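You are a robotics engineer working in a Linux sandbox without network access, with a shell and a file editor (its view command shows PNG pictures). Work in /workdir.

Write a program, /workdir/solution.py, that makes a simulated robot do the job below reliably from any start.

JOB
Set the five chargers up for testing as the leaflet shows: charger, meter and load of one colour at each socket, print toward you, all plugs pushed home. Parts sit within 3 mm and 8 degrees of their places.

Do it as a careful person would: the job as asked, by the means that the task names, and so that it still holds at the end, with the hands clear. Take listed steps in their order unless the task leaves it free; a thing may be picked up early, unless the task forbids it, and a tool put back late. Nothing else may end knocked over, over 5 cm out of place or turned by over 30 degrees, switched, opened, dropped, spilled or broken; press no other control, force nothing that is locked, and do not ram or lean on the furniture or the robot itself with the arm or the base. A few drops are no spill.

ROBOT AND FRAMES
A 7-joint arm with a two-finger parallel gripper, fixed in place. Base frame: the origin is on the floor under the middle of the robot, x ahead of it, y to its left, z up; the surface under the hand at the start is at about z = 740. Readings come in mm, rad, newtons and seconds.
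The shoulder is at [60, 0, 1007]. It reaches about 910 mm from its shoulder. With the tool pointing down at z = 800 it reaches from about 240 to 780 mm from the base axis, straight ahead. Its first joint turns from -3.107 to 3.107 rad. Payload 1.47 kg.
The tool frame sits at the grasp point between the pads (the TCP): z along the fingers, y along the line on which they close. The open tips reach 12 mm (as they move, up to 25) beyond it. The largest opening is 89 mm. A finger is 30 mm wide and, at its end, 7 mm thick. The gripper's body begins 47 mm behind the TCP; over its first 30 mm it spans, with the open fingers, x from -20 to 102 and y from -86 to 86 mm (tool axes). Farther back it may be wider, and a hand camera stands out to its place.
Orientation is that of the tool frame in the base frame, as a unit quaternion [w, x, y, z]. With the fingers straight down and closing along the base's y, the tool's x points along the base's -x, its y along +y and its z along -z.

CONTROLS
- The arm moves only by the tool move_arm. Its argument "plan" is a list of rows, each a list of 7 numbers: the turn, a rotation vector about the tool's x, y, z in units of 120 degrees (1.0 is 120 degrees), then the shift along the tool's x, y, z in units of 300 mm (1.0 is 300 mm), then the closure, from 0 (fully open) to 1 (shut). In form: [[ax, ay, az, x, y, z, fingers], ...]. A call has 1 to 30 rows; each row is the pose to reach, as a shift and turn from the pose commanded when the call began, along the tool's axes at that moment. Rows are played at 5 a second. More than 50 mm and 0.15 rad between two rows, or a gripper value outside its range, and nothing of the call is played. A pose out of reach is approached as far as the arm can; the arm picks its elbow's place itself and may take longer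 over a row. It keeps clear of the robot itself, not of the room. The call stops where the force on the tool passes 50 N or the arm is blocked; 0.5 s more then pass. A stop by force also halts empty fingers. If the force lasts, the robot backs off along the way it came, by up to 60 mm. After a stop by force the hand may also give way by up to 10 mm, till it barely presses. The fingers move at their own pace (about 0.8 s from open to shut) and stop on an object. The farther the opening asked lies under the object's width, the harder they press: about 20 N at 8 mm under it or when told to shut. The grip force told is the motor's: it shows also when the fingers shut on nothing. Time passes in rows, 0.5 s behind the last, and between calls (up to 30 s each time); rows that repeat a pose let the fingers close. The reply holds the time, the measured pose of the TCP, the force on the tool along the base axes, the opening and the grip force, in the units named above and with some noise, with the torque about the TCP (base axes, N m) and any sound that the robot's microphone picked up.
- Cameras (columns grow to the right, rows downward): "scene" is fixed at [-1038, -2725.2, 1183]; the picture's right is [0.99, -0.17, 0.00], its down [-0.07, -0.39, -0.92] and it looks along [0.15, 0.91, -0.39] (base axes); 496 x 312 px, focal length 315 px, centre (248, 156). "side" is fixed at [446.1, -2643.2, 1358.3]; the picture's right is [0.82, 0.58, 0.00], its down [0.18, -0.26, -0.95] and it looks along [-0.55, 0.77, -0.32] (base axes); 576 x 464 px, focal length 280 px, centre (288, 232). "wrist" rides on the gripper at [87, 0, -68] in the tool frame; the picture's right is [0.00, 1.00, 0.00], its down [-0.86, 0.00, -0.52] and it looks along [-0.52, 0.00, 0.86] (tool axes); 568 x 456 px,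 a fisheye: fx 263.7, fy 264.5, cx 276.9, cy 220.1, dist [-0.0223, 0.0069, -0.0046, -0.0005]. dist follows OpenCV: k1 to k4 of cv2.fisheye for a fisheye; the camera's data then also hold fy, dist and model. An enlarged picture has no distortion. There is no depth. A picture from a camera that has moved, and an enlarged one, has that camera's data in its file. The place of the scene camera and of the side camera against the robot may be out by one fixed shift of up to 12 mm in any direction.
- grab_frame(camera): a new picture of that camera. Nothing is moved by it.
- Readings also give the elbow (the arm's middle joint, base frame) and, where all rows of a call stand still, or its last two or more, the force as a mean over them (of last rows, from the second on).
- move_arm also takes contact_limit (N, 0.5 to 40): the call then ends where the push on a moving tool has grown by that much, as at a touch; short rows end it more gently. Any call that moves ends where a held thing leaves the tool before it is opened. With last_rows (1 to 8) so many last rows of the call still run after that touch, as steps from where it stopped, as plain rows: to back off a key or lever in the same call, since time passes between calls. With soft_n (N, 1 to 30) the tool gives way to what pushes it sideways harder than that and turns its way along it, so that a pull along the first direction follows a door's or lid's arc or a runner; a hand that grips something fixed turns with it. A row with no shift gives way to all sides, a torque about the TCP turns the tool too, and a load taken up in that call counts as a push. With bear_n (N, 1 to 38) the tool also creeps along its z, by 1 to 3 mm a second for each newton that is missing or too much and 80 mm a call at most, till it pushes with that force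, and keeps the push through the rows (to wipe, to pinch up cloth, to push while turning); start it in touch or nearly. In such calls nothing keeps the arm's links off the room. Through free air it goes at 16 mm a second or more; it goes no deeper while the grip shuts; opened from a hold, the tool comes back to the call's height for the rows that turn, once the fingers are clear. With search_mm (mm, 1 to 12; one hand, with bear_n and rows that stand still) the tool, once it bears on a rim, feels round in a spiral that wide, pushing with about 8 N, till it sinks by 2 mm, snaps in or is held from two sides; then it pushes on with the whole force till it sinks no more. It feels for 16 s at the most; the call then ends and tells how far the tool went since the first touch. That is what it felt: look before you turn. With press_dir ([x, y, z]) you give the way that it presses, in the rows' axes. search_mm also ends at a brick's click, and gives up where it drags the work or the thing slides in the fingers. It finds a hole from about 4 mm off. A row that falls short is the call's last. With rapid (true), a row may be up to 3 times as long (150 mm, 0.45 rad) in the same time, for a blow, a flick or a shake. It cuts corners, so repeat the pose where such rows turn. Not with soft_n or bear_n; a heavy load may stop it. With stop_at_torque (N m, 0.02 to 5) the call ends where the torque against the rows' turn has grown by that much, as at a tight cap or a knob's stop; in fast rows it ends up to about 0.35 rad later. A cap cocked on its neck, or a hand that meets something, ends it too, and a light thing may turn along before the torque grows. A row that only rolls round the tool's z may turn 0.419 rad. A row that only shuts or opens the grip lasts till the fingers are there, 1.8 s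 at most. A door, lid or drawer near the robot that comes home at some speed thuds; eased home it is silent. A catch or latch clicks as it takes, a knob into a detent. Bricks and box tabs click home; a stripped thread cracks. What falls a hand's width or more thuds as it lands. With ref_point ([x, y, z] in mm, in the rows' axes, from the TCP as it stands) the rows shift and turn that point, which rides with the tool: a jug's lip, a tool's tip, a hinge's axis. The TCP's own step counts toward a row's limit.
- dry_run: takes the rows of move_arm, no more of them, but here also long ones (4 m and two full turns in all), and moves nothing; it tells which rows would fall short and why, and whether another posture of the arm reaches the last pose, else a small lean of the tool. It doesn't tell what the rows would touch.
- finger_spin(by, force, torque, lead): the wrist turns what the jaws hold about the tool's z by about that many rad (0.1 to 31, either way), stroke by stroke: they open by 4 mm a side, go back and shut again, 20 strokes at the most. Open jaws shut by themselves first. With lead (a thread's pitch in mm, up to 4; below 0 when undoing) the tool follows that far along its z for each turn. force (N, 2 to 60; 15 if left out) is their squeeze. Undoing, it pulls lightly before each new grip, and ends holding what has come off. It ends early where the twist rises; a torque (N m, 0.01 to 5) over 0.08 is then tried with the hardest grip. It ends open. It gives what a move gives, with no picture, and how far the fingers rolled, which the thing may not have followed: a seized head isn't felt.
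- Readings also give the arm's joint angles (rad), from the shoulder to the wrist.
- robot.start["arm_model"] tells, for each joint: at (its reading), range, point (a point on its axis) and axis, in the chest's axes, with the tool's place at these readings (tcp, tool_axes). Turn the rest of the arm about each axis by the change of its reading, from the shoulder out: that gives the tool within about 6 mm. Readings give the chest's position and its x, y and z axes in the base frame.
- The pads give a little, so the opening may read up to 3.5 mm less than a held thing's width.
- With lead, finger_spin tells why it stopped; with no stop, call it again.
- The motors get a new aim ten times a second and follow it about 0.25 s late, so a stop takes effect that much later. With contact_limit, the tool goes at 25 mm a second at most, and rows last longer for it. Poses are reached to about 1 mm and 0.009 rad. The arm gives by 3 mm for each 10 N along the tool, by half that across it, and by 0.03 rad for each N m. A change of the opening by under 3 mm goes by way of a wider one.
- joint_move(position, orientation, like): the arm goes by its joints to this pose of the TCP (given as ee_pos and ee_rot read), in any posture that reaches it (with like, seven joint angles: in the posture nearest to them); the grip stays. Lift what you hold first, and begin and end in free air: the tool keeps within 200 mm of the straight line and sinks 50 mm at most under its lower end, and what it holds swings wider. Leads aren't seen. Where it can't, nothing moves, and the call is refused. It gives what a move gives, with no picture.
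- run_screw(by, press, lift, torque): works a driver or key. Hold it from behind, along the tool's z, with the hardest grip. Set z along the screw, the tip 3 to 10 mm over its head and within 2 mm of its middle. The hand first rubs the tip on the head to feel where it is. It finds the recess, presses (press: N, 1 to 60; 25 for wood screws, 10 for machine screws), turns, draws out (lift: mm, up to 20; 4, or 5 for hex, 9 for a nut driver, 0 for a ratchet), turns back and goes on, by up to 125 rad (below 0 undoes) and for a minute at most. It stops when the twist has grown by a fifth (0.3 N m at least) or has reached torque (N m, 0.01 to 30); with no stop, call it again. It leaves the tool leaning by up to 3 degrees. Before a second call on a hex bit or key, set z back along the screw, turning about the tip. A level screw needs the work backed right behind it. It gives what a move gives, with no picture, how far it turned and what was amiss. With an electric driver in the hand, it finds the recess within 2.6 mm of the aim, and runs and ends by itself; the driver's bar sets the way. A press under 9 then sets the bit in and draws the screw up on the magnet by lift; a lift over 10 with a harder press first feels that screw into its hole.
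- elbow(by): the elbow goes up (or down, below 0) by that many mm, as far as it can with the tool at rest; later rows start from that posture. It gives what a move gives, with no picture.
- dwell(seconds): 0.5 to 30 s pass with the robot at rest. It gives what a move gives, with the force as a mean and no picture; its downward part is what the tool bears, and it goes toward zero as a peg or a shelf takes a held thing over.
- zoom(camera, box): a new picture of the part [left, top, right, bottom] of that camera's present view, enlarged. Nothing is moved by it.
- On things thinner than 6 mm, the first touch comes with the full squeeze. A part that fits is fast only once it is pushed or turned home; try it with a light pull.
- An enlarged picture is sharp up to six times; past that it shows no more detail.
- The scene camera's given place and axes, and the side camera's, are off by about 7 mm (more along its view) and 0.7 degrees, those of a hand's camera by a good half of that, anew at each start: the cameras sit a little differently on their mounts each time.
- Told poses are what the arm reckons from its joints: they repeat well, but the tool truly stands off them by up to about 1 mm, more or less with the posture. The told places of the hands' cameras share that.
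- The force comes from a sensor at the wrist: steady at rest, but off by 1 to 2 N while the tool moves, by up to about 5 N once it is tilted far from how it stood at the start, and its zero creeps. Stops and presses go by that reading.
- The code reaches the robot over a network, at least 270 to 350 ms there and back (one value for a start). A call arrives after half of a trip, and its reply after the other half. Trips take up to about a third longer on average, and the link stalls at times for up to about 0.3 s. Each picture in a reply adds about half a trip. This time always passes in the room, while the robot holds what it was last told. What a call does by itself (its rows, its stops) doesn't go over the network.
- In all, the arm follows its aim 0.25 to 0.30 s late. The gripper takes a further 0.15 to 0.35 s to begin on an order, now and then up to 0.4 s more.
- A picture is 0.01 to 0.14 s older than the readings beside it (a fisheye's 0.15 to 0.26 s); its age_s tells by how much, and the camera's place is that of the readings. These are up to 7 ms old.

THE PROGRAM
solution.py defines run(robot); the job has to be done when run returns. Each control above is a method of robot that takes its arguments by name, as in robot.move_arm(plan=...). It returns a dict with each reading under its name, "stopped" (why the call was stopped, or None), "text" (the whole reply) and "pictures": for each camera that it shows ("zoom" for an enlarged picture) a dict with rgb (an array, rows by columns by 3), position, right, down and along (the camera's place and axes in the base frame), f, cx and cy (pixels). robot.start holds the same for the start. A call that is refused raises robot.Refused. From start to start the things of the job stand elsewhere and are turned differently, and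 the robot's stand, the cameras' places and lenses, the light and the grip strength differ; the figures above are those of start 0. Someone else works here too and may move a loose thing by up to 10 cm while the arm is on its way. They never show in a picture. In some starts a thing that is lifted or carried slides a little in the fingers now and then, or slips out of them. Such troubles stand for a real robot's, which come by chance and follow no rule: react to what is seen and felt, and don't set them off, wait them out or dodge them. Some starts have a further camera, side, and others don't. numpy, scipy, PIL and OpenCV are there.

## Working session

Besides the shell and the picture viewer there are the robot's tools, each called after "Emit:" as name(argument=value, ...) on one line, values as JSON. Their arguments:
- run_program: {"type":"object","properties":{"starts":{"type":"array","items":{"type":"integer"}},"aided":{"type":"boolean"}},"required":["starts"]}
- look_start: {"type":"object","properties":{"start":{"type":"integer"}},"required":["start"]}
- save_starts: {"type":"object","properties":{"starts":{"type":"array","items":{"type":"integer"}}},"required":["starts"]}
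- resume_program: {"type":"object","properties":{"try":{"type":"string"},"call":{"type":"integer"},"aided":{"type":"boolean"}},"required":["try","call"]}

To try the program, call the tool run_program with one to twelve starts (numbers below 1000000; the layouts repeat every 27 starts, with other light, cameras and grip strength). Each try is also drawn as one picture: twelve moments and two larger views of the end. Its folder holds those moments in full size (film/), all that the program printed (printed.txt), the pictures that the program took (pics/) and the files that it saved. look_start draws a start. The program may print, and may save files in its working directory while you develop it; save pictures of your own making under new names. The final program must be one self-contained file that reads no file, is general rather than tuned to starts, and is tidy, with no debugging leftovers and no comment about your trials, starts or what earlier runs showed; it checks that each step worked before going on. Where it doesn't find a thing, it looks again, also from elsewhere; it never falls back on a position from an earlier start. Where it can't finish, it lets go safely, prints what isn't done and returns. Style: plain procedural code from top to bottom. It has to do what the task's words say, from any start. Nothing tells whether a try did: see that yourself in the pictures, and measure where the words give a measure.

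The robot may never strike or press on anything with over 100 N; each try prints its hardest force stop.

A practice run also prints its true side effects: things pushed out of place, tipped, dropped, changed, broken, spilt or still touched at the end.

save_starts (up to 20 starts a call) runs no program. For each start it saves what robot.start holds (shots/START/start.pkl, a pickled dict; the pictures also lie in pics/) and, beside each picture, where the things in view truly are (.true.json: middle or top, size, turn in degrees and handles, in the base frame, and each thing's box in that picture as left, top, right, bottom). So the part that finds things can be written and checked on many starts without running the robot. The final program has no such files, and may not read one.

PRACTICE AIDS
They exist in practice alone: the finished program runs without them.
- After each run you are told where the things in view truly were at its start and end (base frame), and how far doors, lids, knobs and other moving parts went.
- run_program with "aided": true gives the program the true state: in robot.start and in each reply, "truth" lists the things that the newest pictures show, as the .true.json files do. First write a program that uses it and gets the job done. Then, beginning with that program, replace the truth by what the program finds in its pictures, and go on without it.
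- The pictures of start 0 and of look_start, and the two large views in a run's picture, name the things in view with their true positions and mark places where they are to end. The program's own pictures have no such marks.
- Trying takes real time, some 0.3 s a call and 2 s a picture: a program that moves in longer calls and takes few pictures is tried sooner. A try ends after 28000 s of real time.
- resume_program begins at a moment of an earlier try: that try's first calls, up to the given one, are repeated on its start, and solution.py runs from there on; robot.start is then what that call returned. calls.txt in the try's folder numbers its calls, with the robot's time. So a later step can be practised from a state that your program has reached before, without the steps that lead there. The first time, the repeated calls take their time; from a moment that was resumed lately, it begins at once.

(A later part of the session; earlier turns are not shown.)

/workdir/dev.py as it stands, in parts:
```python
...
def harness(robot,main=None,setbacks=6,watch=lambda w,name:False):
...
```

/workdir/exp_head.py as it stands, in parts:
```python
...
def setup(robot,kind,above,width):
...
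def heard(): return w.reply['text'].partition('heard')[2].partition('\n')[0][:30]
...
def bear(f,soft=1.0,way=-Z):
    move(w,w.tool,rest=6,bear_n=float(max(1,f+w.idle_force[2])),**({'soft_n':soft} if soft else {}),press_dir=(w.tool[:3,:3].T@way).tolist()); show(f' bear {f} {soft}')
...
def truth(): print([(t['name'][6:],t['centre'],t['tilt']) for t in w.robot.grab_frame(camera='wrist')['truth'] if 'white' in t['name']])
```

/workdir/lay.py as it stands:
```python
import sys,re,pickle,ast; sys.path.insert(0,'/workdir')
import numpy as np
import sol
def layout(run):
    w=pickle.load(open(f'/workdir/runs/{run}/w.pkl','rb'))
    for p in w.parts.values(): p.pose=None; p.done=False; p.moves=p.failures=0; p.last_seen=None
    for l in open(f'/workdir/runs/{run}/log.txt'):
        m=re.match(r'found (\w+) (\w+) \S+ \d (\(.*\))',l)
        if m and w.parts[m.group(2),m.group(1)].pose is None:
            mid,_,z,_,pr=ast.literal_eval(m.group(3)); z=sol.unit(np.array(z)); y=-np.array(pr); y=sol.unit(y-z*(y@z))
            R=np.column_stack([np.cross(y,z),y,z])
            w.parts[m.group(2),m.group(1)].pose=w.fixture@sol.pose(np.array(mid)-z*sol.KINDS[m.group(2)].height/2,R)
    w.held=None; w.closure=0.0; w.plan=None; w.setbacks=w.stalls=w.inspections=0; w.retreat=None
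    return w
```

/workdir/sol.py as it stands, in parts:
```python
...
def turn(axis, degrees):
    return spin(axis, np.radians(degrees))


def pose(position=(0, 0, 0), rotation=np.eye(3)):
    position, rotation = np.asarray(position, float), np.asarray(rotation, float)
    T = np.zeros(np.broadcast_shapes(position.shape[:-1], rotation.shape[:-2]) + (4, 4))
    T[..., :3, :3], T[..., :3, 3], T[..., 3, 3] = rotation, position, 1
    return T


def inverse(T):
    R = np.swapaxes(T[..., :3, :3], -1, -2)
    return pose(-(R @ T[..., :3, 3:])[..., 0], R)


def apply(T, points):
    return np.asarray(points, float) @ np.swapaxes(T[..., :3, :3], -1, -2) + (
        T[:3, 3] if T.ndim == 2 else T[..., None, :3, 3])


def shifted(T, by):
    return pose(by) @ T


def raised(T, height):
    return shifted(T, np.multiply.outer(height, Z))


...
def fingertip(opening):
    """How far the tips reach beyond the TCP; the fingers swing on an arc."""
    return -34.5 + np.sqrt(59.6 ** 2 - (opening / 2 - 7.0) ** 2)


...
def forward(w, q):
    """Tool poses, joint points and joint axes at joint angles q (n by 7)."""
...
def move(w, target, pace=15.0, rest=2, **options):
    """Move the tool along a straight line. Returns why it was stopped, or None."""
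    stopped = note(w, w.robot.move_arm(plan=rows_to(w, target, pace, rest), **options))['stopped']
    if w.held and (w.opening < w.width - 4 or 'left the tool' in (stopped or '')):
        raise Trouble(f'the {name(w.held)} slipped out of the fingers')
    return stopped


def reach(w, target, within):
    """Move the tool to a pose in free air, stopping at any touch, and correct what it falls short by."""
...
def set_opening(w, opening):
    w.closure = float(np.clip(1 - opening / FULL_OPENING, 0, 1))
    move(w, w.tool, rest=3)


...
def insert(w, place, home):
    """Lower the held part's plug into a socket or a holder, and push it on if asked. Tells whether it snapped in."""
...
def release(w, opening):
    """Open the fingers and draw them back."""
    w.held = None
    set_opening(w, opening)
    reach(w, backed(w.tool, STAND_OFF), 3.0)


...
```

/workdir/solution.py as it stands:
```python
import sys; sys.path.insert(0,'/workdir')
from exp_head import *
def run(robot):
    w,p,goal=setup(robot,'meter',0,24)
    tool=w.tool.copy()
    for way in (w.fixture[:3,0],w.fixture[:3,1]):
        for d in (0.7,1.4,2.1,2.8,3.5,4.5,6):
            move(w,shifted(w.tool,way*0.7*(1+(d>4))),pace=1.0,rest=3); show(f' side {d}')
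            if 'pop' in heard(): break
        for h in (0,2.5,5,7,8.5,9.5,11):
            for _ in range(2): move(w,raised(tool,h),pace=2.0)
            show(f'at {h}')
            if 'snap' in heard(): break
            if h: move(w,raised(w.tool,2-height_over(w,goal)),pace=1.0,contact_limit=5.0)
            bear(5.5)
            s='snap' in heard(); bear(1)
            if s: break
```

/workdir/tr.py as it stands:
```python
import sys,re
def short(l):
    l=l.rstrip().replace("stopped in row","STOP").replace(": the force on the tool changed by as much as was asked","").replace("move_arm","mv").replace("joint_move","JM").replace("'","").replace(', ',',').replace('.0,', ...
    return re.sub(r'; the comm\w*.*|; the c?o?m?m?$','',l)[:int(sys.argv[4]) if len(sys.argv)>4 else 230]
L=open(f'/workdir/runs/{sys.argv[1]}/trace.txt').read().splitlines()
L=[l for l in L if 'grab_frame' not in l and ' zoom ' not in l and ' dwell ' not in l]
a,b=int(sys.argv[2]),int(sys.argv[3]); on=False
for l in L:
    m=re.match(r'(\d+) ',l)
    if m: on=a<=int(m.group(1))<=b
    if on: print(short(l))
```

```bash
cd /workdir && cat runs/019_start21/log.txt | cut -c1-200; /usr/bin/env python3 tr.py 019_start21 60 140 200
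```

```text
  second look 0.98 110 0.6 0.6 ink 0.8
  gripped 36.0 28 [-0.1 -0.8  2.6]
  in hand 0.74 [-0.12  0.68 -1.58] [-0.5  0.   0. ] ink 1.0
  lowered [ 0.1  0.4 12.3] [ 1.   1.5 -4.2] True idle [ 0.3 -0.7 -0.7]
   press 12.0 {'soft_n': 2.7615773105863908} [-1.3 -1.7 10.8] [-0.07  0.1  -0.02] False 45
  pushed False [-0.2  0.6  7.9] 0.3
   press 1.5 {'soft_n': 2.7615773105863908} [1.6 2.5 1.1] [ 0.06 -0.11 -0.02] False 48
  in hand 0.7 [-0.15  0.49 -1.28] [-0.2  0.   0. ] ink 1.0
  touched [ 0.3 -0.1  5.5] [0.1 0.  0.6]
   press 32.0 {'soft_n': 2.223606797749979} [ 0.1 -0.2 -0.3] [ 0.04 -0.01  0.  ] True 67
  pressed white True [2.  1.3 0.4] [ 0.1 -0.2 -0.3]
  second look 0.96 91 0.5 0.6 ink 0.9
  gripped 23.9 28 [0.  0.3 0. ]
  in hand 0.9 [ 0.25  0.14 -0.48] [ 0.8  0.  -0. ] ink 1.0
  lowered [-0.1  0.4  4. ] [ 0.1 -0.8 -0.5] False idle [ 0.  -0.2  0.2]
   press 12.0 {'soft_n': 2.2} [-2.  -1.3 11.7] [-0.02 -0.03  0.  ] True 114
  pushed True [-0.5  0.6  0.2] 0.3
   press 1.5 {'soft_n': 2.2} [0.8 2.4 2.2] [ 0.15 -0.12 -0.01] False 117
  second look 0.93 191 0.4 0.8 ink 0.7
  gripped 28.1 28 [ 0.2 -0.3  0.5]
  in hand 0.79 [ 0.18 -0.14 -0.84] [0.5 0.  0. ] ink 1.0
  lowered [0.2 0.5 5. ] [-0.1 -0.7  0.4] False idle [-0.2  0.2 -0.2]
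   press 12.0 {'soft_n': 2.282842712474619} [-0.9 -1.1 11.9] [-0.03  0.12  0.  ] True 172
  pushed True [0.1 1.1 0.4] 0.3
   press 1.5 {'soft_n': 2.282842712474619} [-0.5  0.7  0.7] [ 0.01  0.03 -0.01] False 175
60 90.5 mv {rows: 4,to: [0,0,0,1]} [391.6,320.4,798.3] [-0.001,0.92,0.391,-0.002]  [0,0.3,0] 23.9
      TRUE white usb meter (391,320,782,-45,0) -> (391,321,782,-44,0)
#   gripped 23.9 28 [0.  0.3 0. ]
62 93.2 mv {contact_limit: 12,rows: 4,to: [-0.1,-0.1,-25,1]} [391.2,320.4,823.4] [-0.001,0.92,0.391,-0.002]  [0,-0.2,-0.4] 23.9
      TRUE white usb meter (391,321,782,-44,0) -> (391,321,807,-44,0)
64 95.5 mv {rows: 5,to: [-0.1,-0.1,-35,1]} [391.1,320.5,858.3] [-0.001,0.92,0.391,-0.002]  [0.3,0.5,-0.1] 23.9
      TRUE white usb meter (391,321,807,-44,0) -> (391,321,842,-44,0)
66 97.5 JM {like: [1.21,0.05,-0.45,2.17,0.03,0.94,-0.06]} [390.6,321.3,909] [-0.002,0.92,0.391,-0.002] [1.121,0.042,-0.354,2.169,0.026,0.934,-0.052] [-0.1,-0.5,-0.1] 23.9
      TRUE white usb meter (391,321,842,-44,0) -> (390,322,893,-44,0)
67 99.3 JM {like: [0.86,0.52,0.02,1.44,-0.01,1.19,0.1]} [453.3,470.3,932.3] [0,0.924,0.383,0.001] [0.841,0.517,0.044,1.438,-0.023,1.185,0.101] [0.4,0.2,0.2] 23.9
      TRUE white usb meter (390,322,893,-44,0) -> (453,471,916,-45,0)
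68 101.8 mv {contact_limit: 5,rows: 5,to: [0,0.1,32,1]} [453.2,469.8,900.4] [0,0.924,0.383,0]  [0,-0.1,-0.4] 23.9
      TRUE white usb meter (453,471,916,-45,0) -> (453,470,884,-45,0)
#   in hand 0.9 [ 0.25  0.14 -0.48] [ 0.8  0.  -0. ] ink 1.0
71 104.7 mv {contact_limit: 5,rows: 3,to: [0.7,-0.2,14.8,1]} [453.9,471,885.6] [0.001,0.924,0.384,-0.006]  [0,0.1,0.3] 23.9
      TRUE white usb meter (453,470,884,-45,0) -> (453,471,869,-45,1)
73 106.5 mv {contact_limit: 5,rows: 3,to: [-0.6,0.1,0.1,1]} [453.5,470.1,885.6] [0.004,0.925,0.38,-0.002]  [0.2,-0.4,0.3] 23.9
      TRUE white usb meter (453,471,869,-45,1) -> (453,470,869,-45,1)
75 108.4 mv {contact_limit: 5,rows: 3,to: [0.3,-0.2,0,1]} [453.9,471.1,885.6] [0.001,0.924,0.383,-0.006]  [0,-0.2,0.2] 23.9
      TRUE white usb meter (453,470,869,-45,1) -> (453,471,869,-45,1)
77 110.7 mv {contact_limit: 7,rows: 5,to: [0.1,0,8.5,1]} [453.9,470.8,876.6] [0.001,0.924,0.383,-0.006]  [0.1,-0.8,-0.5] 23.9
      TRUE white usb meter (453,471,869,-45,1) -> (453,471,860,-45,1)
#   lowered [-0.1  0.4  4. ] [ 0.1 -0.8 -0.5] False idle [ 0.  -0.2  0.2]
79 113.9 mv {bear_n: 12.2,soft_n: 2.2,rows: 9,to: [0,0,0,1]} [453.8,471.3,872.8] [0.002,0.924,0.383,-0.006]  [-2,-1.3,11.7] 23.9  heard: snap
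      TRUE white usb meter (453,471,860,-45,1) -> (453,471,856,-45,1)
#    press 12.0 {soft_n: 2.2} [-2.  -1.3 11.7] [-0.02 -0.03  0.  ] True 114
#   pushed True [-0.5  0.6  0.2] 0.3
81 117.0 mv {bear_n: 1.7,soft_n: 2.2,rows: 9,to: [0,0,0,1]} [453,470.3,872.8] [0,0.924,0.383,0]  [0.8,2.4,2.2] 23.9
#    press 1.5 {soft_n: 2.2} [0.8 2.4 2.2] [ 0.15 -0.12 -0.01] False 117
83 119.7 mv {rows: 4,to: [0,0,0,0.57]} [452.3,470,871.8] [0,0.924,0.383,-0.003]  [0.3,-0.5,-0.1] 38.0
      TRUE white usb meter (453,471,856,-45,1) -> (453,470,856,-45,0)
85 123.8 mv {contact_limit: 5,rows: 6,to: [-0,0,-60,0.57]} [452.3,469.8,931.5] [0,0.924,0.383,-0.003]  [-0.1,-0.1,0.2] 38.0
87 128.8 mv {rows: 4,to: [0,0,0,0.53]} [452.3,469.7,931.4] [0,0.924,0.383,-0.003]  [-0.3,-0.1,0.1] 41.9
89 130.6 JM {like: [0.85,0.5,0.03,1.32,-0.01,1.32,0.1]} [452.3,469.7,982.5] [0,0.924,0.383,-0.003] [0.831,0.499,0.059,1.321,-0.026,1.326,0.103] [0.2,-0.1,0.1] 41.9
90 134.8 JM {like: [-0.81,0.4,1.07,2.1,-0.46,0.89,-2.67]} [540.7,94.4,859.4] [0,-0.026,1,0] [-0.785,0.386,1.04,2.101,-0.433,0.887,-2.688] [0.5,-0.5,0.1] 41.9
#   second look 0.93 191 0.4 0.8 ink 0.7
93 138.4 mv {contact_limit: 5,rows: 4,to: [1.2,-0.1,15.3,0.53]} [539.5,95.1,844.3] [0.004,-0.025,1,-0.001]  [-0.2,-0.2,0.5] 41.9
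95 141.9 mv {contact_limit: 5,rows: 6,to: [-0.3,-0.4,45.2,0.53]} [539.4,94.9,798.3] [0.009,-0.03,1,0.003]  [0.2,0,0.6] 41.9
97 143.8 mv {contact_limit: 5,rows: 3,to: [-0.8,-0.3,-0.8,0.53]} [540.8,94.8,799.6] [0.004,-0.025,1,0.003]  [0.1,0.1,0] 41.9
99 146.2 mv {rows: 4,to: [0,0,0,1]} [540.9,94.8,799.8] [0.004,-0.025,1,0.003]  [0.2,-0.3,0.5] 28.1
      TRUE white test load (540,95,772,93,0) -> (540,96,772,93,0)
#   gripped 28.1 28 [ 0.2 -0.3  0.5]
101 148.9 mv {contact_limit: 12,rows: 4,to: [-0.2,0.1,-25,1]} [540.7,94.1,824.5] [0.004,-0.025,1,0.003]  [0.3,-0.3,-0.1] 28.1
      TRUE white test load (540,96,772,93,0) -> (539,95,797,93,0)
103 151.2 mv {rows: 5,to: [-0.3,0.2,-35,1]} [540.9,94.9,859.6] [0.004,-0.025,1,0.003]  [0.7,-0.4,0.2] 28.1
      TRUE white test load (539,95,797,93,0) -> (540,96,832,93,0)
105 152.9 JM {like: [-0.93,0.31,1.2,2.06,-0.34,0.99,-2.75]} [541.3,95,909.4] [0.004,-0.025,1,0.003] [-0.92,0.307,1.189,2.056,-0.337,0.984,-2.752] [-0.2,-0.3,0] 28.1
      TRUE white test load (540,96,832,93,0) -> (540,96,882,93,0)
106 157.1 JM {like: [0.85,0.5,0.03,1.31,-0.01,1.33,0.1]} [453,470.6,987.8] [0.003,0.924,0.383,0] [0.86,0.499,0.023,1.306,-0.016,1.337,0.099] [0,0,-0.7] 28.1
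      TRUE white test load (540,96,882,93,0) -> (453,471,959,-45,1)
107 159.6 mv {contact_limit: 5,rows: 5,to: [-0.2,0.3,32,1]} [453.5,469.6,955.9] [-0.003,0.924,0.383,-0.001]  [-0.2,-0.3,0.8] 28.1
      TRUE white test load (453,471,959,-45,1) -> (453,470,927,-45,1)
      TRUE white test load (453,470,927,-45,1) -> (453,470,928,-45,1)
#   in hand 0.79 [ 0.18 -0.14 -0.84] [0.5 0.  0. ] ink 1.0
110 162.4 mv {contact_limit: 5,rows: 3,to: [0.3,-0.5,14.7,1]} [452.4,470.2,941.4] [0.003,0.924,0.383,0]  [0.5,0.1,0.1] 28.1
      TRUE white test load (453,470,928,-45,1) -> (452,471,913,-45,0)
112 164.3 mv {contact_limit: 5,rows: 3,to: [0.7,0.6,0.2,1]} [453.5,470.2,940.3] [0,0.924,0.383,-0.004]  [0,0.3,0] 28.1
      TRUE white test load (452,471,913,-45,0) -> (453,471,912,-45,1)
114 166.2 mv {contact_limit: 5,rows: 3,to: [-0.1,-0.1,-0.9,1]} [453.5,470.5,941.6] [0,0.924,0.383,-0.004]  [-0.2,0.2,-0.2] 28.1
      TRUE white test load (453,471,912,-45,1) -> (453,471,913,-45,1)
116 168.4 mv {contact_limit: 7,rows: 5,to: [0.1,0,8.9,1]} [453.6,470.2,933.2] [-0.001,0.924,0.383,0.002]  [-0.1,-0.7,0.4] 28.1
      TRUE white usb meter (453,470,856,-45,0) -> (453,471,856,-45,0)
      TRUE white test load (453,471,913,-45,1) -> (453,471,905,-45,1)
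#   lowered [0.2 0.5 5. ] [-0.1 -0.7  0.4] False idle [-0.2  0.2 -0.2]
118 171.5 mv {bear_n: 11.8,soft_n: 2.282842712474619,rows: 9,to: [0,0,0,1]} [454.2,471.1,928.6] [0.003,0.924,0.383,-0.003]  [-0.9,-1.1,11.9] 28.1  heard: snap,pop
      TRUE white usb meter (453,471,856,-45,0) -> (454,471,856,-45,0)
      TRUE white test load (453,471,905,-45,1) -> (454,471,900,-45,0)
#    press 12.0 {soft_n: 2.282842712474619} [-0.9 -1.1 11.9] [-0.03  0.12  0.  ] True 172
#   pushed True [0.1 1.1 0.4] 0.3
120 174.6 mv {bear_n: 1.3,soft_n: 2.282842712474619,rows: 9,to: [0,0,0,1]} [453.2,469.8,928.6] [0.004,0.924,0.383,0]  [-0.5,0.7,0.7] 28.1
      TRUE white usb meter (454,471,856,-45,0) -> (453,470,856,-45,0)
      TRUE white test load (454,471,900,-45,0) -> (453,470,900,-45,0)
#    press 1.5 {soft_n: 2.282842712474619} [-0.5  0.7  0.7] [ 0.01  0.03 -0.01] False 175
122 176.6 mv {contact_limit: 2,rows: 16,to: [-0,0.1,-14,1]} [453.2,469.8,930.2] [0.004,0.924,0.383,0]  [-0.1,0.1,0.8] 28.1 STOP 4: the force on the tool changed by as much as was aske
      TRUE white usb meter (453,470,856,-45,0) -> (453,470,857,-45,0)
      TRUE white test load (453,470,900,-45,0) -> (453,470,902,-45,0)
124 178.5 mv {rows: 3,to: [0,0,0,1]} [453.2,469.8,930.2] [0.005,0.924,0.383,0]  [0.2,0.2,0.9] 28.1
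126 183.2 mv {contact_limit: 4,rows: 17,to: [-0.1,0.1,-14,1]} [453.3,469.9,943.3] [0.005,0.924,0.383,0]  [-0.3,-0.6,-0.3] 28.1
      TRUE white usb meter (453,470,857,-45,0) -> (453,470,871,-45,0)
      TRUE white test load (453,470,902,-45,0) -> (453,470,915,-45,0)
128 185.8 mv {rows: 4,to: [0,0,0,0.53]} [453.3,469.9,943.2] [0.005,0.924,0.383,0]  [0,-0.6,0.2] 41.9
      TRUE white usb meter (453,470,871,-45,0) -> (453,471,857,-45,0)
      TRUE white test load (453,470,915,-45,0) -> (453,471,902,-45,0)
130 189.9 mv {contact_limit: 5,rows: 6,to: [-0,-0,-60,0.53]} [453.2,470.3,1003.1] [0.005,0.924,0.383,0]  [0.1,0.1,0.4] 41.9
```

```bash
cd /workdir && python3 tr.py 019_start21 130 400 200 | cut -c1-210; cat runs/021_start21/solution.py; python3 tr.py 021_start21 0 400 200
```

```text
130 189.9 mv {contact_limit: 5,rows: 6,to: [-0,-0,-60,0.53]} [453.2,470.3,1003.1] [0.005,0.924,0.383,0]  [0.1,0.1,0.4] 41.9
import sys; sys.path.insert(0,'/workdir')
import dev,lay,sol,pickle
from sol import *
def main(robot):
    w=lay.layout('018_start21'); w.robot=robot
    for k in ('charger','meter'): w.parts[k,'white'].pose=goal_of(w,w.parts[k,'white']); w.parts[k,'white'].done=True
    p=w.parts['load','white']; w.closure=1.0; w.held=p; p.done=False
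    note(w,robot.dwell(seconds=0.5)); w.idle_force=w.force
    w.width=28; w.grip=inverse(w.tool)@raised(goal_of(w,p),4.3); grasp=inverse(w.grip)
    def heard(): return w.reply['text'].partition('heard')[2][:30]
    def pull(limit):
        z=w.tool[2,3]
        s=move(w,raised(w.tool,limit*0.9+4),pace=1.0,contact_limit=limit)
        print('pull',limit,bool(s),w.force.round(1),round(w.tool[2,3]-z,1),heard())
        return s
    move(w,raised(w.tool,-6),pace=1.0,contact_limit=2.0); print('touch',height_over(w,goal_of(w,p)),w.force,heard())
    p.pose=goal_of(w,p); release(w,42)
    KINDS['load'].push=12.0
    press_home(w,'white'); print('done',p.done)
    set_opening(w,42); tool=p.pose@grasp
    travel(w,posture_to_take(w,tool,obstacles(w,p))); reach(w,backed(tool,30),1); reach(w,tool,0.4); set_opening(w,0); print('grip',w.force,heard(),robot.n)
    for limit in (2.,3.,4.,6.,9.,13.):
        if not pull(limit): break
        move(w,raised(w.tool,min(0,w.force[2])*0.7),pace=2.0)
def run(robot):
    dev.harness(robot,main,setbacks=99,watch=lambda w,name:name=='move_arm')
2 171.8 mv {contact_limit: 2,rows: 9,to: [-0,-0,6,1]} [453.3,470.2,930.1] [-0.001,0.924,0.383,0.003]  [0,-0.4,1.2] 28.1 STOP 6: the force on the tool changed by as much as was aske
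      TRUE white test load (453,471,905,-45,1) -> (453,471,902,-45,1)
4 174.2 mv {rows: 4,to: [0,0,0,0.53]} [453.3,470.2,930.1] [-0.001,0.924,0.383,0.003]  [0.1,-0.4,0.7] 41.9
6 178.3 mv {contact_limit: 5,rows: 6,to: [0,-0,-60,0.53]} [453.7,470.2,990.3] [-0.001,0.924,0.383,0.003]  [0,-0.4,-0.4] 41.9
8 181.1 mv {rows: 4,to: [0,0,0,1]} [453.7,470.2,990.3] [-0.001,0.924,0.383,0.003]  [0,-0.4,-0.1] 0.0
10 182.8 JM {like: [0.85,0.5,0.03,1.24,-0.01,1.4,0.1]} [453.9,470.6,1008.7] [-0.001,0.924,0.383,0.003] [0.846,0.497,0.038,1.251,-0.017,1.389,0.098] [0.3,-0.2,0.4] 0.0
11 185.8 mv {contact_limit: 5,rows: 6,to: [-0.5,-0.2,46.4,1]} [453.6,470.3,962.6] [0.001,0.924,0.384,-0.004]  [-0.1,-0.6,0.8] 0.0
13 188.6 mv {contact_limit: 4,rows: 8,to: [0.3,-0.1,17.3,1]} [453.4,470.7,950.1] [-0.001,0.924,0.383,0.002]  [-0.5,-0.7,1.1] 0.0 STOP 7: the force on the tool changed by as much as was aske heard: sna
      TRUE white test load (453,471,902,-45,1) -> (453,471,901,-45,0)
#   touched [-0.2  0.3  0.8] [-0.5 -0.7  1.1]
15 191.6 mv {bear_n: 12.8,soft_n: 2.608276253029822,rows: 9,to: [0,0,0,1]} [454.8,472.2,949.5] [-0.003,0.923,0.384,0.006]  [-0.9,-1,12.3] 0.0  heard: pop
      TRUE white usb meter (453,471,856,-45,0) -> (454,471,856,-45,1)
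      TRUE white test load (453,471,901,-45,0) -> (454,472,900,-45,1)
#    press 12.0 {soft_n: 2.608276253029822} [-0.9 -1.  12.3] [-0.07  0.06 -0.01] False 192
17 194.7 mv {bear_n: 2.3,soft_n: 2.608276253029822,rows: 9,to: [0,0,0,1]} [454.1,471.1,949.8] [-0.001,0.924,0.383,0.002]  [0,-0.3,2.5] 0.0
      TRUE white usb meter (454,471,856,-45,1) -> (453,471,856,-45,0)
      TRUE white test load (454,472,900,-45,1) -> (453,471,900,-45,0)
#    press 1.5 {soft_n: 2.608276253029822} [ 0.  -0.3  2.5] [ 0.04  0.05 -0.01] False 195
#   pressed white False [0.5 0.7 0.5] [ 0.  -0.3  2.5]
19 198.9 mv {contact_limit: 5,rows: 6,to: [0.3,-0,-60,1]} [453.8,470.5,1008.4] [-0.001,0.924,0.383,0.002]  [0,-0.1,0] 0.0
21 201.6 mv {rows: 4,to: [0,0,0,0.53]} [453.8,470.5,1008.4] [-0.001,0.924,0.383,0.002]  [-0.2,0,0.1] 41.9
23 203.2 JM {like: [0.86,0.49,0.03,1.32,-0.01,1.33,0.1]} [453.5,470.4,989.1] [-0.001,0.924,0.383,0.002] [0.838,0.496,0.052,1.311,-0.026,1.332,0.103] [0.3,-0.6,0.1] 41.9
24 205.6 mv {contact_limit: 5,rows: 4,to: [-0.1,-0.1,29.9,0.53]} [453.3,470.2,959.1] [-0.001,0.924,0.383,0.002]  [0.2,-0.1,0] 41.9
26 208.5 mv {contact_limit: 5,rows: 4,to: [0.4,-0.1,29.9,0.53]} [453.5,470.9,929.6] [-0.001,0.924,0.383,0.002]  [0,0.3,0.9] 41.9
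28 210.4 mv {contact_limit: 5,rows: 3,to: [-0.1,0.3,0.4,0.53]} [453.8,470.7,928.4] [0.002,0.924,0.384,0.005]  [-0.5,0.2,0.4] 41.9
30 212.3 mv {contact_limit: 5,rows: 3,to: [-0.2,-0.1,-0.8,0.53]} [454.1,470.6,929.4] [-0.004,0.924,0.383,0.004]  [-0.2,0,0.3] 41.9
32 214.9 mv {rows: 4,to: [0,0,0,1]} [454.1,470.6,929.5] [-0.005,0.924,0.383,0.005]  [0,0,0.3] 28.1
34 217.8 mv {contact_limit: 2,rows: 8,to: [0.1,-0,-5.8,1]} [453.7,470.6,935.4] [-0.005,0.923,0.384,0.005]  [-0.4,0,-0.6] 28.1
      TRUE white usb meter (453,471,856,-45,0) -> (453,471,862,-45,0)
      TRUE white test load (453,471,900,-45,0) -> (453,471,906,-45,0)
```

```bash
cd /workdir && grep -h "heard" runs/018_start*/trace.txt runs/016_start*/trace.txt | grep -v "heard: snap$" | python3 -c "
import sys,re
for l in sys.stdin:
    print(re.sub(r'\s+',' ',l.replace('move_arm','mv').replace(\"'\",''))[:230])
" | head -60
```

```text
696 1332.9 mv {bear_n: 11.4, soft_n: 2.3, rows: 9, to: [0.0, 0.0, 0.0, 1.0]} [504.7, -65.4, 926.5] [0.0, 1.0, 0.003, 0.008] [-1.5, 0.4, 10.4] 28.0 heard: snap, pop 
721 1380.2 mv {bear_n: 11.1, soft_n: 2.5385164807134504, rows: 9, to: [0.0, 0.0, 0.0, 1.0]} [505.7, -129.8, 926.4] [0.0, 1.0, 0.0, 0.002] [-2.2, 1.3, 11.9] 28.0 heard: snap, pop 
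747 1426.2 mv {bear_n: 11.2, soft_n: 2.5, rows: 9, to: [0.0, 0.0, 0.0, 1.0]} [504.7, -1.0, 926.3] [0.002, 1.0, 0.001, 0.001] [-1.2, 0.0, 11.0] 28.0 heard: snap, pop 
797 1519.4 mv {bear_n: 11.3, soft_n: 2.5099019513592786, rows: 9, to: [0.0, 0.0, 0.0, 1.0]} [505.4, 63.6, 925.8] [0.0, 1.0, 0.002, -0.003] [-1.3, -0.4, 10.6] 28.0 heard: snap, pop 
699 1453.3 mv {bear_n: 12.3, soft_n: 2.4123105625617662, rows: 9, to: [0.0, 0.0, 0.0, 1.0]} [504.7, -115.1, 925.6] [0.0, 1.0, 0.0, -0.003] [-1.8, 0.6, 12.4] 28.0 heard: snap, pop 
723 1500.0 mv {bear_n: 12.2, soft_n: 2.447213595499958, rows: 9, to: [0.0, 0.0, 0.0, 1.0]} [504.1, -179.4, 926.9] [0.002, 1.0, -0.003, 0.0] [-1.4, 1.3, 13.4] 28.0 heard: snap, pop 
747 1545.9 mv {bear_n: 12.4, soft_n: 2.316227766016838, rows: 9, to: [0.0, 0.0, 0.0, 1.0]} [504.4, -50.2, 926.2] [0.003, 1.0, 0.0, -0.003] [-1.7, -0.2, 12.0] 28.0 heard: snap, pop 
772 1593.8 mv {bear_n: 12.1, soft_n: 2.4123105625617662, rows: 9, to: [0.0, 0.0, 0.0, 1.0]} [503.7, -243.2, 925.5] [-0.003, 0.002, 1.0, 0.002] [-1.3, 0.9, 12.1] 28.0 heard: snap, pop 
797 1641.2 mv {bear_n: 12.3, soft_n: 2.360555127546399, rows: 9, to: [0.0, 0.0, 0.0, 1.0]} [504.9, 13.9, 926.6] [0.002, 1.0, 0.0, -0.003] [-1.1, 0.6, 11.9] 28.0 heard: snap, pop 
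688 1309.9 mv {bear_n: 12.2, soft_n: 2.282842712474619, rows: 9, to: [0.0, 0.0, 0.0, 1.0]} [543.4, 379.1, 927.1] [-0.031, 0.921, 0.38, 0.08] [-1.7, -1.2, 12.7] 28.1 heard: snap, pop 
714 1360.5 mv {bear_n: 12.1, soft_n: 2.282842712474619, rows: 9, to: [0.0, 0.0, 0.0, 1.0]} [588.2, 332.9, 912.3] [0.035, 0.919, 0.385, -0.079] [-1.7, -0.9, 11.8] 30.1 heard: snap, pop 
798 1514.6 mv {bear_n: 12.7, soft_n: 2.632455532033676, rows: 9, to: [0.0, 0.0, 0.0, 1.0]} [454.8, 471.6, 928.3] [0.001, 0.924, 0.383, -0.005] [-0.3, -0.4, 11.1] 28.1 heard: snap, pop 
666 1305.4 mv {bear_n: 12.0, rows: 9, to: [0.0, 0.0, 0.0, 1.0]} [504.5, -115.2, 925.7] [0.001, 1.0, 0.0, 0.001] [-1.3, 0.8, 11.7] 28.0 heard: snap, pop 
691 1349.7 mv {bear_n: 10.0, search_mm: 3.0, rows: 9, to: [0.0, 0.0, 0.0, 1.0]} [504.4, -179.5, 926.1] [-0.002, 1.0, -0.003, -0.002] [-0.1, 0.4, 1.2] 28.0 stopped in row 9: it sank and bears again, or is held from two sides; heard
707 1378.9 joint_move {like: [-0.56, 0.02, 0.19, 2.04, 0.03, 1.09, 0.1]} [502.4, -169.5, 961.4] [-0.013, 0.97, -0.242, 0.001] [-0.616, 0.021, 0.241, 2.033, 0.024, 1.087, 0.101] [0.0, -0.6, 1.1] 28.0 heard: pop 
708 1380.3 joint_move {like: [-0.39, -0.09, 0.26, 2.08, 0.03, 1.15, -0.13]} [501.9, -50.9, 986.5] [0.001, 1.0, -0.001, 0.001] [-0.475, -0.101, 0.347, 2.089, 0.037, 1.145, -0.141] [0.2, 0.1, 0.8] 28.0 heard: pop 
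865 1643.7 mv {bear_n: 10.0, search_mm: 3.0, rows: 9, to: [0.0, 0.0, 0.0, 1.0]} [504.7, -246.0, 926.5] [-0.001, -0.001, 1.0, 0.005] [-0.1, 0.0, 1.0] 28.0 stopped in row 9: it sank and bears again, or is held from two sides; heard:
1019 1891.1 joint_move {like: [-0.12, 0.1, 0.02, 2.0, -0.02, 1.19, 0.1]} [513.8, -50.6, 934.5] [0.003, 0.992, -0.102, -0.073] [-0.122, 0.101, 0.014, 1.991, -0.009, 1.196, 0.099] [0.1, 0.3, 3.0] 89.2 heard: pop 
1090 2015.1 joint_move {like: [-0.14, 0.51, -0.02, 1.5, 0.03, 1.6, -1.87]} [542.2, -70.6, 908.8] [-0.204, 0.643, 0.73, -0.111] [-0.131, 0.506, -0.038, 1.501, 0.044, 1.604, -1.873] [0.6, 0.7, 0.5] 88.9 heard: pop 
1889 3266.9 joint_move {like: [1.15, 0.12, -0.87, 2.33, 1.79, -0.26, 0.51]} [563.2, -2.5, 918.3] [0.27, -0.471, 0.804, -0.244] [1.105, 0.112, -0.824, 2.346, 1.763, -0.265, 0.534] [-1.7, 0.9, 0.6] 88.9 heard: pop 
1890 3268.6 joint_move {like: [0.66, 0.02, -0.59, 2.26, 1.24, 0.23, 0.76]} [629.2, 18.9, 972.9] [0.375, -0.561, 0.729, -0.116] [0.709, 0.026, -0.648, 2.255, 1.237, 0.236, 0.761] [-0.5, 0.6, 0.4] 88.5 heard: thud 
318 567.5 joint_move {like: [0.46, 0.45, 0.48, 1.89, -1.27, 1.01, 1.36]} [508.9, 351.7, 861.2] [0.237, 0.938, 0.175, 0.181] [0.588, 0.503, 0.335, 1.772, -0.874, 1.122, 1.011] [0.4, 0.6, 0.6] 8.9 the held thing left the tool; the c
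```

```bash
cd /workdir && cat runs/026_start21/calls.txt | tail -75 | cut -c1-160 | head -12; cat > solution.py <<'EOF'
import sys; sys.path.insert(0,'/workdir')
from exp_head import *
import exp_head
def main(robot):
    w,p,goal=setup(robot,'load',4.3,28)
    grasp=inverse(w.grip); p.pose=goal
    release(w,42)
    top=apply(goal,38*Z); R=w.tool[:3,:3].copy(); tipz=fingertip(0)
    tool=pose(top+tipz*Z,R)
    def say(tag): print(tag,((w.tool[:3,3]-tool[:3,3])@goal[:3,:3]).round(1),(w.force@goal[:3,:3]).round(1),heard())
    def tip_seat():
        set_opening(w,0); reach(w,raised(tool,6),0.7); say('over')
        for limit in (3.,4.5,6.,8.):
            s=move(w,raised(tool,-9),pace=1.0,contact_limit=limit); say(f' tip {limit} {bool(s)}')
            if 'snap' in heard() or not s: break
    def up(): reach(w,raised(tool,30),2); say('up')
    def relatch():
        set_opening(w,42); reach(w,raised(goal@grasp,25),1); reach(w,goal@grasp,0.5); set_opening(w,0); say('grip')
        z=w.tool[2,3]
        s=move(w,raised(w.tool,6.5),pace=1.0,contact_limit=3.5); say(f'pull {bool(s)} {w.tool[2,3]-z:.1f}')
        set_opening(w,42); say('open'); truth(); up()
        if not s: tip_seat(); up()
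        return not s
    tip_seat(); up(); truth()
    relatch()
    set_opening(w,0); reach(w,raised(tool,3),0.7)
    for i in range(12):
        move(w,raised(w.tool,-2),pace=1.0); say(' push')
        if 'pop' in heard() or w.force[2]>22: break
    up()
    if relatch(): relatch()
    for axis,half in ((1,6.5+15),(0,14+7.5)):
        set_opening(w,0)
        way=goal[:3,axis]
        reach(w,shifted(raised(tool,30),-way*(half+5)),1); reach(w,shifted(raised(tool,-6),-way*(half+5)),1)
        move(w,shifted(w.tool,way*12),pace=0.7,contact_limit=1.0); say('side touch')
        for i in range(12):
            if 'pop' in heard(): break
            move(w,shifted(w.tool,way*0.5),pace=1.0); say(' side')
        move(w,shifted(w.tool,-way*8)); reach(w,raised(w.tool,36),2)
        if relatch(): relatch()
def run(robot):
    dev.harness(robot,main,setbacks=99)
EOF
```

```text
45 65.6 s grab_frame
46 67.4 s move_arm
47 67.7 s grab_frame
48 71.5 s move_arm
49 71.8 s grab_frame
50 77.0 s move_arm
51 77.3 s grab_frame
52 79.6 s joint_move
53 80.8 s joint_move
54 82.1 s dwell
55 82.4 s zoom
56 84.6 s move_arm
```

Emit:
resume_program(try="019_start21", call=116, aided=true)

```text
start 21: the program ran to its end; ended at 496 s after 161 calls; force stops 0; side effects: none; picture: runs/027_start21/film.png
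truly, at the start (base frame, mm): white wall charger middle [342.0, 603.0, 782.0], turned -45.0 degrees; blue wall charger middle [196.0, 578.0, 769.0], turned 28.0 degrees; red wall charger middle [319.0, 558.0, 760.0], turned 93.0 degrees; green wall charger middle [230.0, 405.0, 760.0], turned 175.0 degrees; yellow wall charger middle [63.0, 606.0, 752.0], turned 48.0 degrees; white usb meter middle [391.0, 320.0, 782.0], turned -45.0 degrees; blue usb meter middle [483.0, 228.0, 782.0], turned -45.0 degrees; red usb meter middle [529.0, 182.0, 782.0], turned -45.0 degrees; green usb meter middle [345.0, 366.0, 782.0], turned -45.0 degrees; yellow usb meter middle [437.0, 274.0, 782.0], turned -45.0 degrees; red test load middle [766.0, 179.0, 776.0], turned -45.0 degrees; green test load middle [786.0, 64.0, 772.0], turned 93.0 degrees; yellow test load middle [615.0, 172.0, 763.0], turned 78.0 degrees; grey test board middle [504.0, 342.0, 754.0], turned -45.0 degrees; black test strip middle [543.0, 380.0, 769.0], turned -45.0 degrees
truly, at the end (base frame, mm): white wall charger middle [453.0, 471.0, 803.0], turned -45.0 degrees; blue wall charger middle [196.0, 578.0, 769.0], turned 29.0 degrees; red wall charger middle [319.0, 558.0, 760.0], turned 93.0 degrees; green wall charger middle [230.0, 405.0, 760.0], turned 175.0 degrees; yellow wall charger middle [63.0, 606.0, 752.0], turned 48.0 degrees; white usb meter middle [453.0, 471.0, 856.0], turned -43.0 degrees; blue usb meter middle [483.0, 228.0, 782.0], turned -45.0 degrees; red usb meter middle [529.0, 182.0, 782.0], turned -45.0 degrees; yellow usb meter middle [437.0, 274.0, 782.0], turned -45.0 degrees; white test load middle [453.0, 471.0, 900.0], turned -43.0 degrees; blue test load middle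 [639.0, 31.0, 772.0], turned 73.0 degrees; red test load middle [766.0, 179.0, 776.0], turned -45.0 degrees; green test load middle [786.0, 64.0, 772.0], turned 93.0 degrees; yellow test load middle [616.0, 173.0, 763.0], turned 78.0 degrees; black test strip middle [543.0, 380.0, 769.0], turned -45.0 degrees; grey test board middle [504.0, 342.0, 754.0], turned -45.0 degrees
 [-0.1  0.2  0.8] [ 0.3 -0.   0.1] 
 tip 4.5 True [-0.2  0.2  0.5] [ 0.2 -0.6  0.5] 
 tip 6.0 True [-0.1  0.7  0.5] [-0.1  0.   1.3] 
 tip 8.0 True [0.1 0.4 0.5] [-0.1 -0.3  0.9] 
up [ 0.1 -0.6 29.7] [ 0.6 -0.1  0. ] 
grip [  0.4   0.2 -19.7] [0.2 0.1 0.2] 
pull False 6.3 [  0.5   0.2 -13.4] [ 0.4 -0.1 -0.2] 
open [  0.6   0.1 -13.5] [ 0.1  0.1 -0.1] 
[('wall charger', [453.0, 471.0, 803.0], 0), ('usb meter', [453.0, 471.0, 857.0], 0), ('test load', [453.0, 471.0, 902.0], 0)]
up [-0.4  0.  30.3] [ 0.4 -0.1  0.3] 
over [-0.1 -0.   5.6] [ 0.1 -0.   0.5] 
 tip 3.0 True [-0.1  0.4  1.1] [ 0.4 -0.2  0.3] 
 tip 4.5 True [0.1 0.4 0.6] [ 0.1 -0.3  0.4] 
 tip 6.0 True [0.3 0.7 0.7] [-0.1 -0.4  0.9] 
 tip 8.0 True [0.1 0.3 0.6] [0.4 0.1 0.8] 
up [-0.  -0.5 30. ] [ 0.1 -0.  -0.3] 
side touch [-14.3  -0.3  -5.4] [-0.7 -0.6  0.2] 
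 side [-14.4  -0.3  -5.3] [-0.6 -0.3  0.3] 
 side [-13.2  -0.4  -5.1] [-0.5 -0.2  0.2] 
 side [-13.3  -0.3  -5. ] [-0.6 -0.1  0.1] 
 side [-13.3  -0.3  -5. ] [-0.4 -0.1  0.4] 
 side [-12.4   0.3  -4.6] [-0.1 -0.6  0.4] 
 side [-11.2   0.2  -5.2] [-0.3 -0.6  0.5] 
 side [-11.2   0.2  -5.1] [ 0.1 -0.4  1. ] 
 side [-9.8 -0.6 -5. ] [-0.  -0.6  0.7] 
 side [-9.8 -0.5 -4.8] [-0.2 -0.6  0.7] 
 side [-9.8 -0.5 -4.8] [-0.1 -0.6  1. ] 
 side [-9.2  0.4 -5. ] [-0.4 -0.5  1.9] 
 side [-8.7 -0.3 -4.8] [-0.8 -0.5  0. ] 
grip [ -0.   -0.  -19.8] [-0.  -0.1  0.3] 
pull False 6.1 [  0.4   0.1 -13.7] [ 0.   0.  -0.9] 
open [  0.4   0.1 -13.7] [-0.2 -0.2 -0.8] 
[('wall charger', [453.0, 471.0, 803.0], 0), ('usb meter', [453.0, 471.0, 857.0], 0), ('test load', [453.0, 471.0, 902.0], 0)]
up [ 0.1  0.2 30.2] [ 0.4 -0.2  0.2] 
over [ 0.1 -0.   6.2] [ 0.1 -0.4  0.6] 
 tip 3.0 True [-0.1  0.6  1.7] [ 0.2 -0.4  0.9] 
 tip 4.5 True [-0.   0.5  0.3] [-0.  -0.4  0.8] 
 tip 6.0 True [0.2 1.  0.4] [ 0.3 -0.6  0.7] 
 tip 8.0 True [0.1 1.1 0.4] [-0.1 -0.7  0.6] 
up [ 0.3 -0.3 30.2] [ 0.2 -0.1 -0.1] 
grip [ -1.2  -0.7 -20.1] [-0.2 -0.2  0.3] 
pull False 6.5 [ -1.1  -0.4 -13.6] [ 0.1 -0.5 -0.3] 
open [ -1.1  -0.4 -13.7] [ 0.2 -0.4 -0.4] 
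[('wall charger', [453.0, 471.0, 803.0], 0), ('usb meter', [453.0, 471.0, 857.0], 0), ('test load', [453.0, 471.0, 902.0], 0)]
up [-0.1 -0.2 30.5] [-0.2 -0.6 -0.2] 
over [ 0.3 -0.   5.9] [-0.1  0.1 -0.2] 
 tip 3.0 True [0.2 0.7 1.7] [-0.6 -0.1  1.2] 
 tip 4.5 True [0.4 0.5 0.3] [ 0.1 -0.5  0.8] 
 tip 6.0 True [0.3 0.4 0.3] [-0.  -0.3  0.9] 
 tip 8.0 True [0.3 0.5 0.3] [0.  0.  0.5] 
up [ 0.2  0.2 30. ] [-0.1 -0.2 -0.2] 
real 489 cpu 1 MB 112
```

```bash
cd /workdir && cat runs/027_start21/printed.txt | head -90 | cut -c1-150; grep heard runs/027_start21/trace.txt | cut -c1-60,150-300
```

```text
over [-0.5 -0.4  6.1] [ 0.6 -0.1  0.9] 
 tip 3.0 True [0.3 0.8 1.1] [0.3 0.3 0.4] : snap
up [ 0.3 -0.5 30.4] [ 0.3 -0.6  0. ] 
[('wall charger', [453.0, 471.0, 804.0], 0), ('usb meter', [453.0, 471.0, 856.0], 0), ('test load', [453.0, 471.0, 901.0], 0)]
grip [ -0.1  -0.2 -20.5] [ 0.4 -0.5  0.3] 
pull True 1.2 [ -0.   -0.3 -19.3] [0.2 0.2 0.9] : pop
open [ -0.1  -0.3 -20.5] [ 0.1 -0.3  0.4] 
[('wall charger', [453.0, 471.0, 804.0], 0), ('usb meter', [453.0, 471.0, 856.0], 0), ('test load', [453.0, 471.0, 902.0], 0)]
up [ 0.3 -0.3 29.9] [ 0.4 -0.4  0.2] 
 push [0.3 0.1 1.9] [-0.2 -0.1  2. ] 
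 push [0.1 0.4 0.9] [-0.3 -0.3  3.4] : snap
 push [0.1 0.7 0.9] [-0.5 -1.1  5.1] 
 push [0.1 1.1 0.6] [ 0.1 -0.4  7. ] : pop
up [ 0.1 -0.3 29.7] [ 0.4 -0.3 -0.2] 
grip [ -0.2   0.3 -20.5] [-0.1 -0.4 -0.3] 
pull False 5.9 [ -0.    0.1 -14.6] [ 0.   0.1 -0.1] 
open [ -0.1   0.  -13.5] [ 0.1 -0.3 -0.3] 
[('wall charger', [453.0, 471.0, 804.0], 0), ('usb meter', [453.0, 471.0, 857.0], 0), ('test load', [453.0, 471.0, 902.0], 0)]
up [-0.  -0.  29.5] [0.4 0.4 0.1] 
over [-0.3  0.1  6. ] [ 0.4 -0.3 -0.2] 
 tip 3.0 True [-0.3  0.7  1.9] [0.4 0.1 0.8] 
 tip 4.5 True [0.1 0.1 0.3] [ 0.1 -0.1  1.1] 
 tip 6.0 True [0.3 0.3 0.3] [-0.1 -0.2  0.9] 
 tip 8.0 True [0.1 0.4 0.4] [ 0.6 -0.1  0.9] 
up [-0.2 -0.7 30. ] [ 0.3 -0.3  0. ] 
grip [  0.5   0.  -21. ] [ 0.7 -0.3  0.1] 
pull False 7.0 [  0.6  -0.2 -14. ] [ 0.1  0.4 -0.2] 
open [  0.6  -0.2 -14.1] [-0.1  0.4  0.3] 
[('wall charger', [453.0, 471.0, 803.0], 0), ('usb meter', [453.0, 471.0, 857.0], 0), ('test load', [453.0, 471.0, 902.0], 0)]
up [-0.4  0.5 29.9] [ 0.6  0.2 -0.2] 
over [-0.3  0.4  6.3] [-0.2  0.5  0.1] 
 tip 3.0 True [-0.2  0.9  1.6] [ 0.1 -0.4 -0.1] 
 tip 4.5 True [0.3 1.  0.4] [0.  0.  0.9] 
 tip 6.0 True [-0.   0.5  0.6] [ 0.5 -0.2  1. ] 
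 tip 8.0 True [-0.2  0.7  0.6] [ 0.4 -0.1  1.1] 
up [-0.1  0.1 29.8] [-0.2  0.1  0.2] 
side touch [ -0.2 -23.7  -6.1] [ 0.2 -0.4  0. ] 
 side [ -0.2 -23.7  -6.1] [ 0.2 -0.5 -0.3] 
 side [ -0.6 -23.   -5.9] [ 0.4 -0.4  0.3] 
 side [  0.1 -22.4  -6.1] [ 0.1 -0.2  0.4] 
 side [ -0.6 -21.3  -6. ] [ 0.4 -0.1  0.2] 
 side [ -0.5 -21.3  -6. ] [0.4 0.1 0.4] 
 side [  0.6 -20.8  -6.2] [0.2 0.1 0.1] 
 side [ -0.3 -20.   -5.9] [ 0.4 -0.2  0.2] 
 side [ -0.1 -20.   -5.9] [ 0.4 -0.1  0. ] 
 side [ -0.2 -19.4  -5.7] [-0.  -0.3  0.1] 
 side [ -0.1 -19.4  -5.7] [-0.2 -0.6  0.2] 
 side [ -0.  -18.3  -5.9] [-0.4 -0.4 -0.2] 
 side [ -0.  -18.3  -5.9] [-0.2 -0.2 -0.4] 
grip [ -0.4   0.3 -19.7] [ 0.1 -0.3  0.6] 
pull False 6.0 [ -0.5   0.2 -13.7] [ 0.1 -0.4 -0.1] 
open [ -0.5   0.2 -13.8] [ 0.3 -0.1  0.3] 
[('wall charger', [453.0, 471.0, 803.0], 0), ('usb meter', [453.0, 471.0, 857.0], 0), ('test load', [453.0, 471.0, 902.0], 0)]
up [ 0.1 -0.3 30.6] [ 0.4  0.2 -0.2] 
over [ 0.1 -0.5  5.9] [-0.3 -0.3  0.2] 
 tip 3.0 True [-0.1  0.2  0.8] [ 0.3 -0.   0.1] 
 tip 4.5 True [-0.2  0.2  0.5] [ 0.2 -0.6  0.5] 
 tip 6.0 True [-0.1  0.7  0.5] [-0.1  0.   1.3] 
 tip 8.0 True [0.1 0.4 0.5] [-0.1 -0.3  0.9] 
up [ 0.1 -0.6 29.7] [ 0.6 -0.1  0. ] 
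grip [  0.4   0.2 -19.7] [0.2 0.1 0.2] 
pull False 6.3 [  0.5   0.2 -13.4] [ 0.4 -0.1 -0.2] 
open [  0.6   0.1 -13.5] [ 0.1  0.1 -0.1] 
[('wall charger', [453.0, 471.0, 803.0], 0), ('usb meter', [453.0, 471.0, 857.0], 0), ('test load', [453.0, 471.0, 902.0], 0)]
up [-0.4  0.  30.3] [ 0.4 -0.1  0.3] 
over [-0.1 -0.   5.6] [ 0.1 -0.   0.5] 
 tip 3.0 True [-0.1  0.4  1.1] [ 0.4 -0.2  0.3] 
 tip 4.5 True [0.1 0.4 0.6] [ 0.1 -0.3  0.4] 
 tip 6.0 True [0.3 0.7 0.7] [-0.1 -0.4  0.9] 
 tip 8.0 True [0.1 0.3 0.6] [0.4 0.1 0.8] 
up [-0.  -0.5 30. ] [ 0.1 -0.  -0.3] 
side touch [-14.3  -0.3  -5.4] [-0.7 -0.6  0.2] 
 side [-14.4  -0.3  -5.3] [-0.6 -0.3  0.3] 
 side [-13.2  -0.4  -5.1] [-0.5 -0.2  0.2] 
 side [-13.3  -0.3  -5. ] [-0.6 -0.1  0.1] 
 side [-13.3  -0.3  -5. ] [-0.4 -0.1  0.4] 
 side [-12.4   0.3  -4.6] [-0.1 -0.6  0.4] 
 side [-11.2   0.2  -5.2] [-0.3 -0.6  0.5] 
 side [-11.2   0.2  -5.1] [ 0.1 -0.4  1. ] 
 side [-9.8 -0.6 -5. ] [-0.  -0.6  0.7] 
 side [-9.8 -0.5 -4.8] [-0.2 -0.6  0.7] 
 side [-9.8 -0.5 -4.8] [-0.1 -0.6  1. ] 
 side [-9.2  0.4 -5. ] [-0.4 -0.5  1.9] 
 side [-8.7 -0.3 -4.8] [-0.8 -0.5  0. ] 
grip [ -0.   -0.  -19.8] [-0.  -0.1  0.3] 
pull False 6.1 [  0.4   0.1 -13.7] [ 0.   0.  -0.9] 
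open [  0.4   0.1 -13.7] [-0.2 -0.2 -0.8] 
[('wall charger', [453.0, 471.0, 803.0], 0), ('usb meter', [453.0, 471.0, 857.0], 0), ('test load', [453.0, 471.0, 902.0], 0)]
up [ 0.1  0.2 30.2] [ 0.4 -0.2  0.2] 
over [ 0.1 -0.   6.2] [ 0.1 -0.4  0.6] 
6 183.2 move_arm {'contact_limit': 3.0, 'rows': 18, 'to': [0 0.0 stopped in row 9: the force on the tool changed by as much as was aske heard: snap
14 198.1 move_arm {'contact_limit': 3.5, 'rows': 9, 'to': [0 28.1 stopped in row 4: the force on the tool changed by as much as was aske heard: pop
21 211.8 move_arm {'rows': 4, 'to': [-0.0, 0.0, 2.0, 1.0]} [
23 215.3 move_arm {'rows': 5, 'to': [-0.0, -0.0, 2.0, 1.0]} 
```

```bash
cd /workdir && cat > solution.py <<'EOF'
import sys; sys.path.insert(0,'/workdir')
from exp_head import *
import exp_head
def main(robot):
    w,p,goal=setup(robot,'load',4.3,28)
    p.pose=goal
    bear(8,2.0); bear(1,2.0)
    release(w,42)
    m=w.parts['meter','white']; mg=m.pose
    R=w.tool[:3,:3]@turn(Z,-90)
    tool=pose(apply(mg,(50-22)*Z)+fingertip(14)*Z,R)
    def say(tag): print(tag,((w.tool[:3,3]-tool[:3,3])@goal[:3,:3]).round(1),(w.force@goal[:3,:3]).round(1),w.opening,heard())
    set_opening(w,28); reach(w,raised(tool,75),1); reach(w,raised(tool,30),0.5); reach(w,tool,0.5); set_opening(w,0); say('grip')
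    for lift in (0,3,6,8):
        if lift:
            s=move(w,raised(tool,lift),pace=1.0,contact_limit=2.5); say(f'lift {lift} {bool(s)}')
        for limit in (3.,5.,8.):
            s=move(w,raised(tool,-9),pace=1.0,contact_limit=limit); say(f' push {limit} {bool(s)}')
            if 'snap' in heard() or not s: break
        if 'snap' in heard(): break
    set_opening(w,28); say('open'); truth()
def run(robot):
    dev.harness(robot,main,setbacks=99)
EOF
cat > t22.py <<'EOF'
import lay,sol,numpy as np
from sol import *
w=lay.layout('018_start21')
for q in ([0.85,0.5,0.03,1.24,-0.01,1.4,0.1],[-0.12,0.1,0.02,2.0,-0.02,1.19,0.1],[0.85,0.5,0.03,1.44,-0.01,1.19,0.1]):
    T,pts,ax=forward(w,np.array([q])); tip=apply(T[0],fingertip(0)*Z)
    J=np.cross(ax[0],tip-pts[0]).T/1000
    C=J@np.diag(1/np.array([1500,1500,1000,1000,1000,800,800.]))@J.T*1000
    print(tip.round(),C[:,2].round(3),np.hypot(*C[:2,2])/C[2,2],np.hypot(*C[:2,2])/(C[2,2]+0.3), np.linalg.eigvalsh(C).round(2))
EOF
python3 t22.py
```

```text
[454. 470. 986.] [0.09  0.11  0.441] 0.3226449141408698 0.19197346278840638 [0.1  0.5  0.62]
[509. -49. 908.] [ 0.184 -0.02   0.274] 0.6740328508069146 0.3218577839129423 [0.08 0.4  0.45]
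[453. 471. 917.] [0.128 0.155 0.44 ] 0.4558463054782565 0.2711302918757719 [0.09 0.55 0.64]
```

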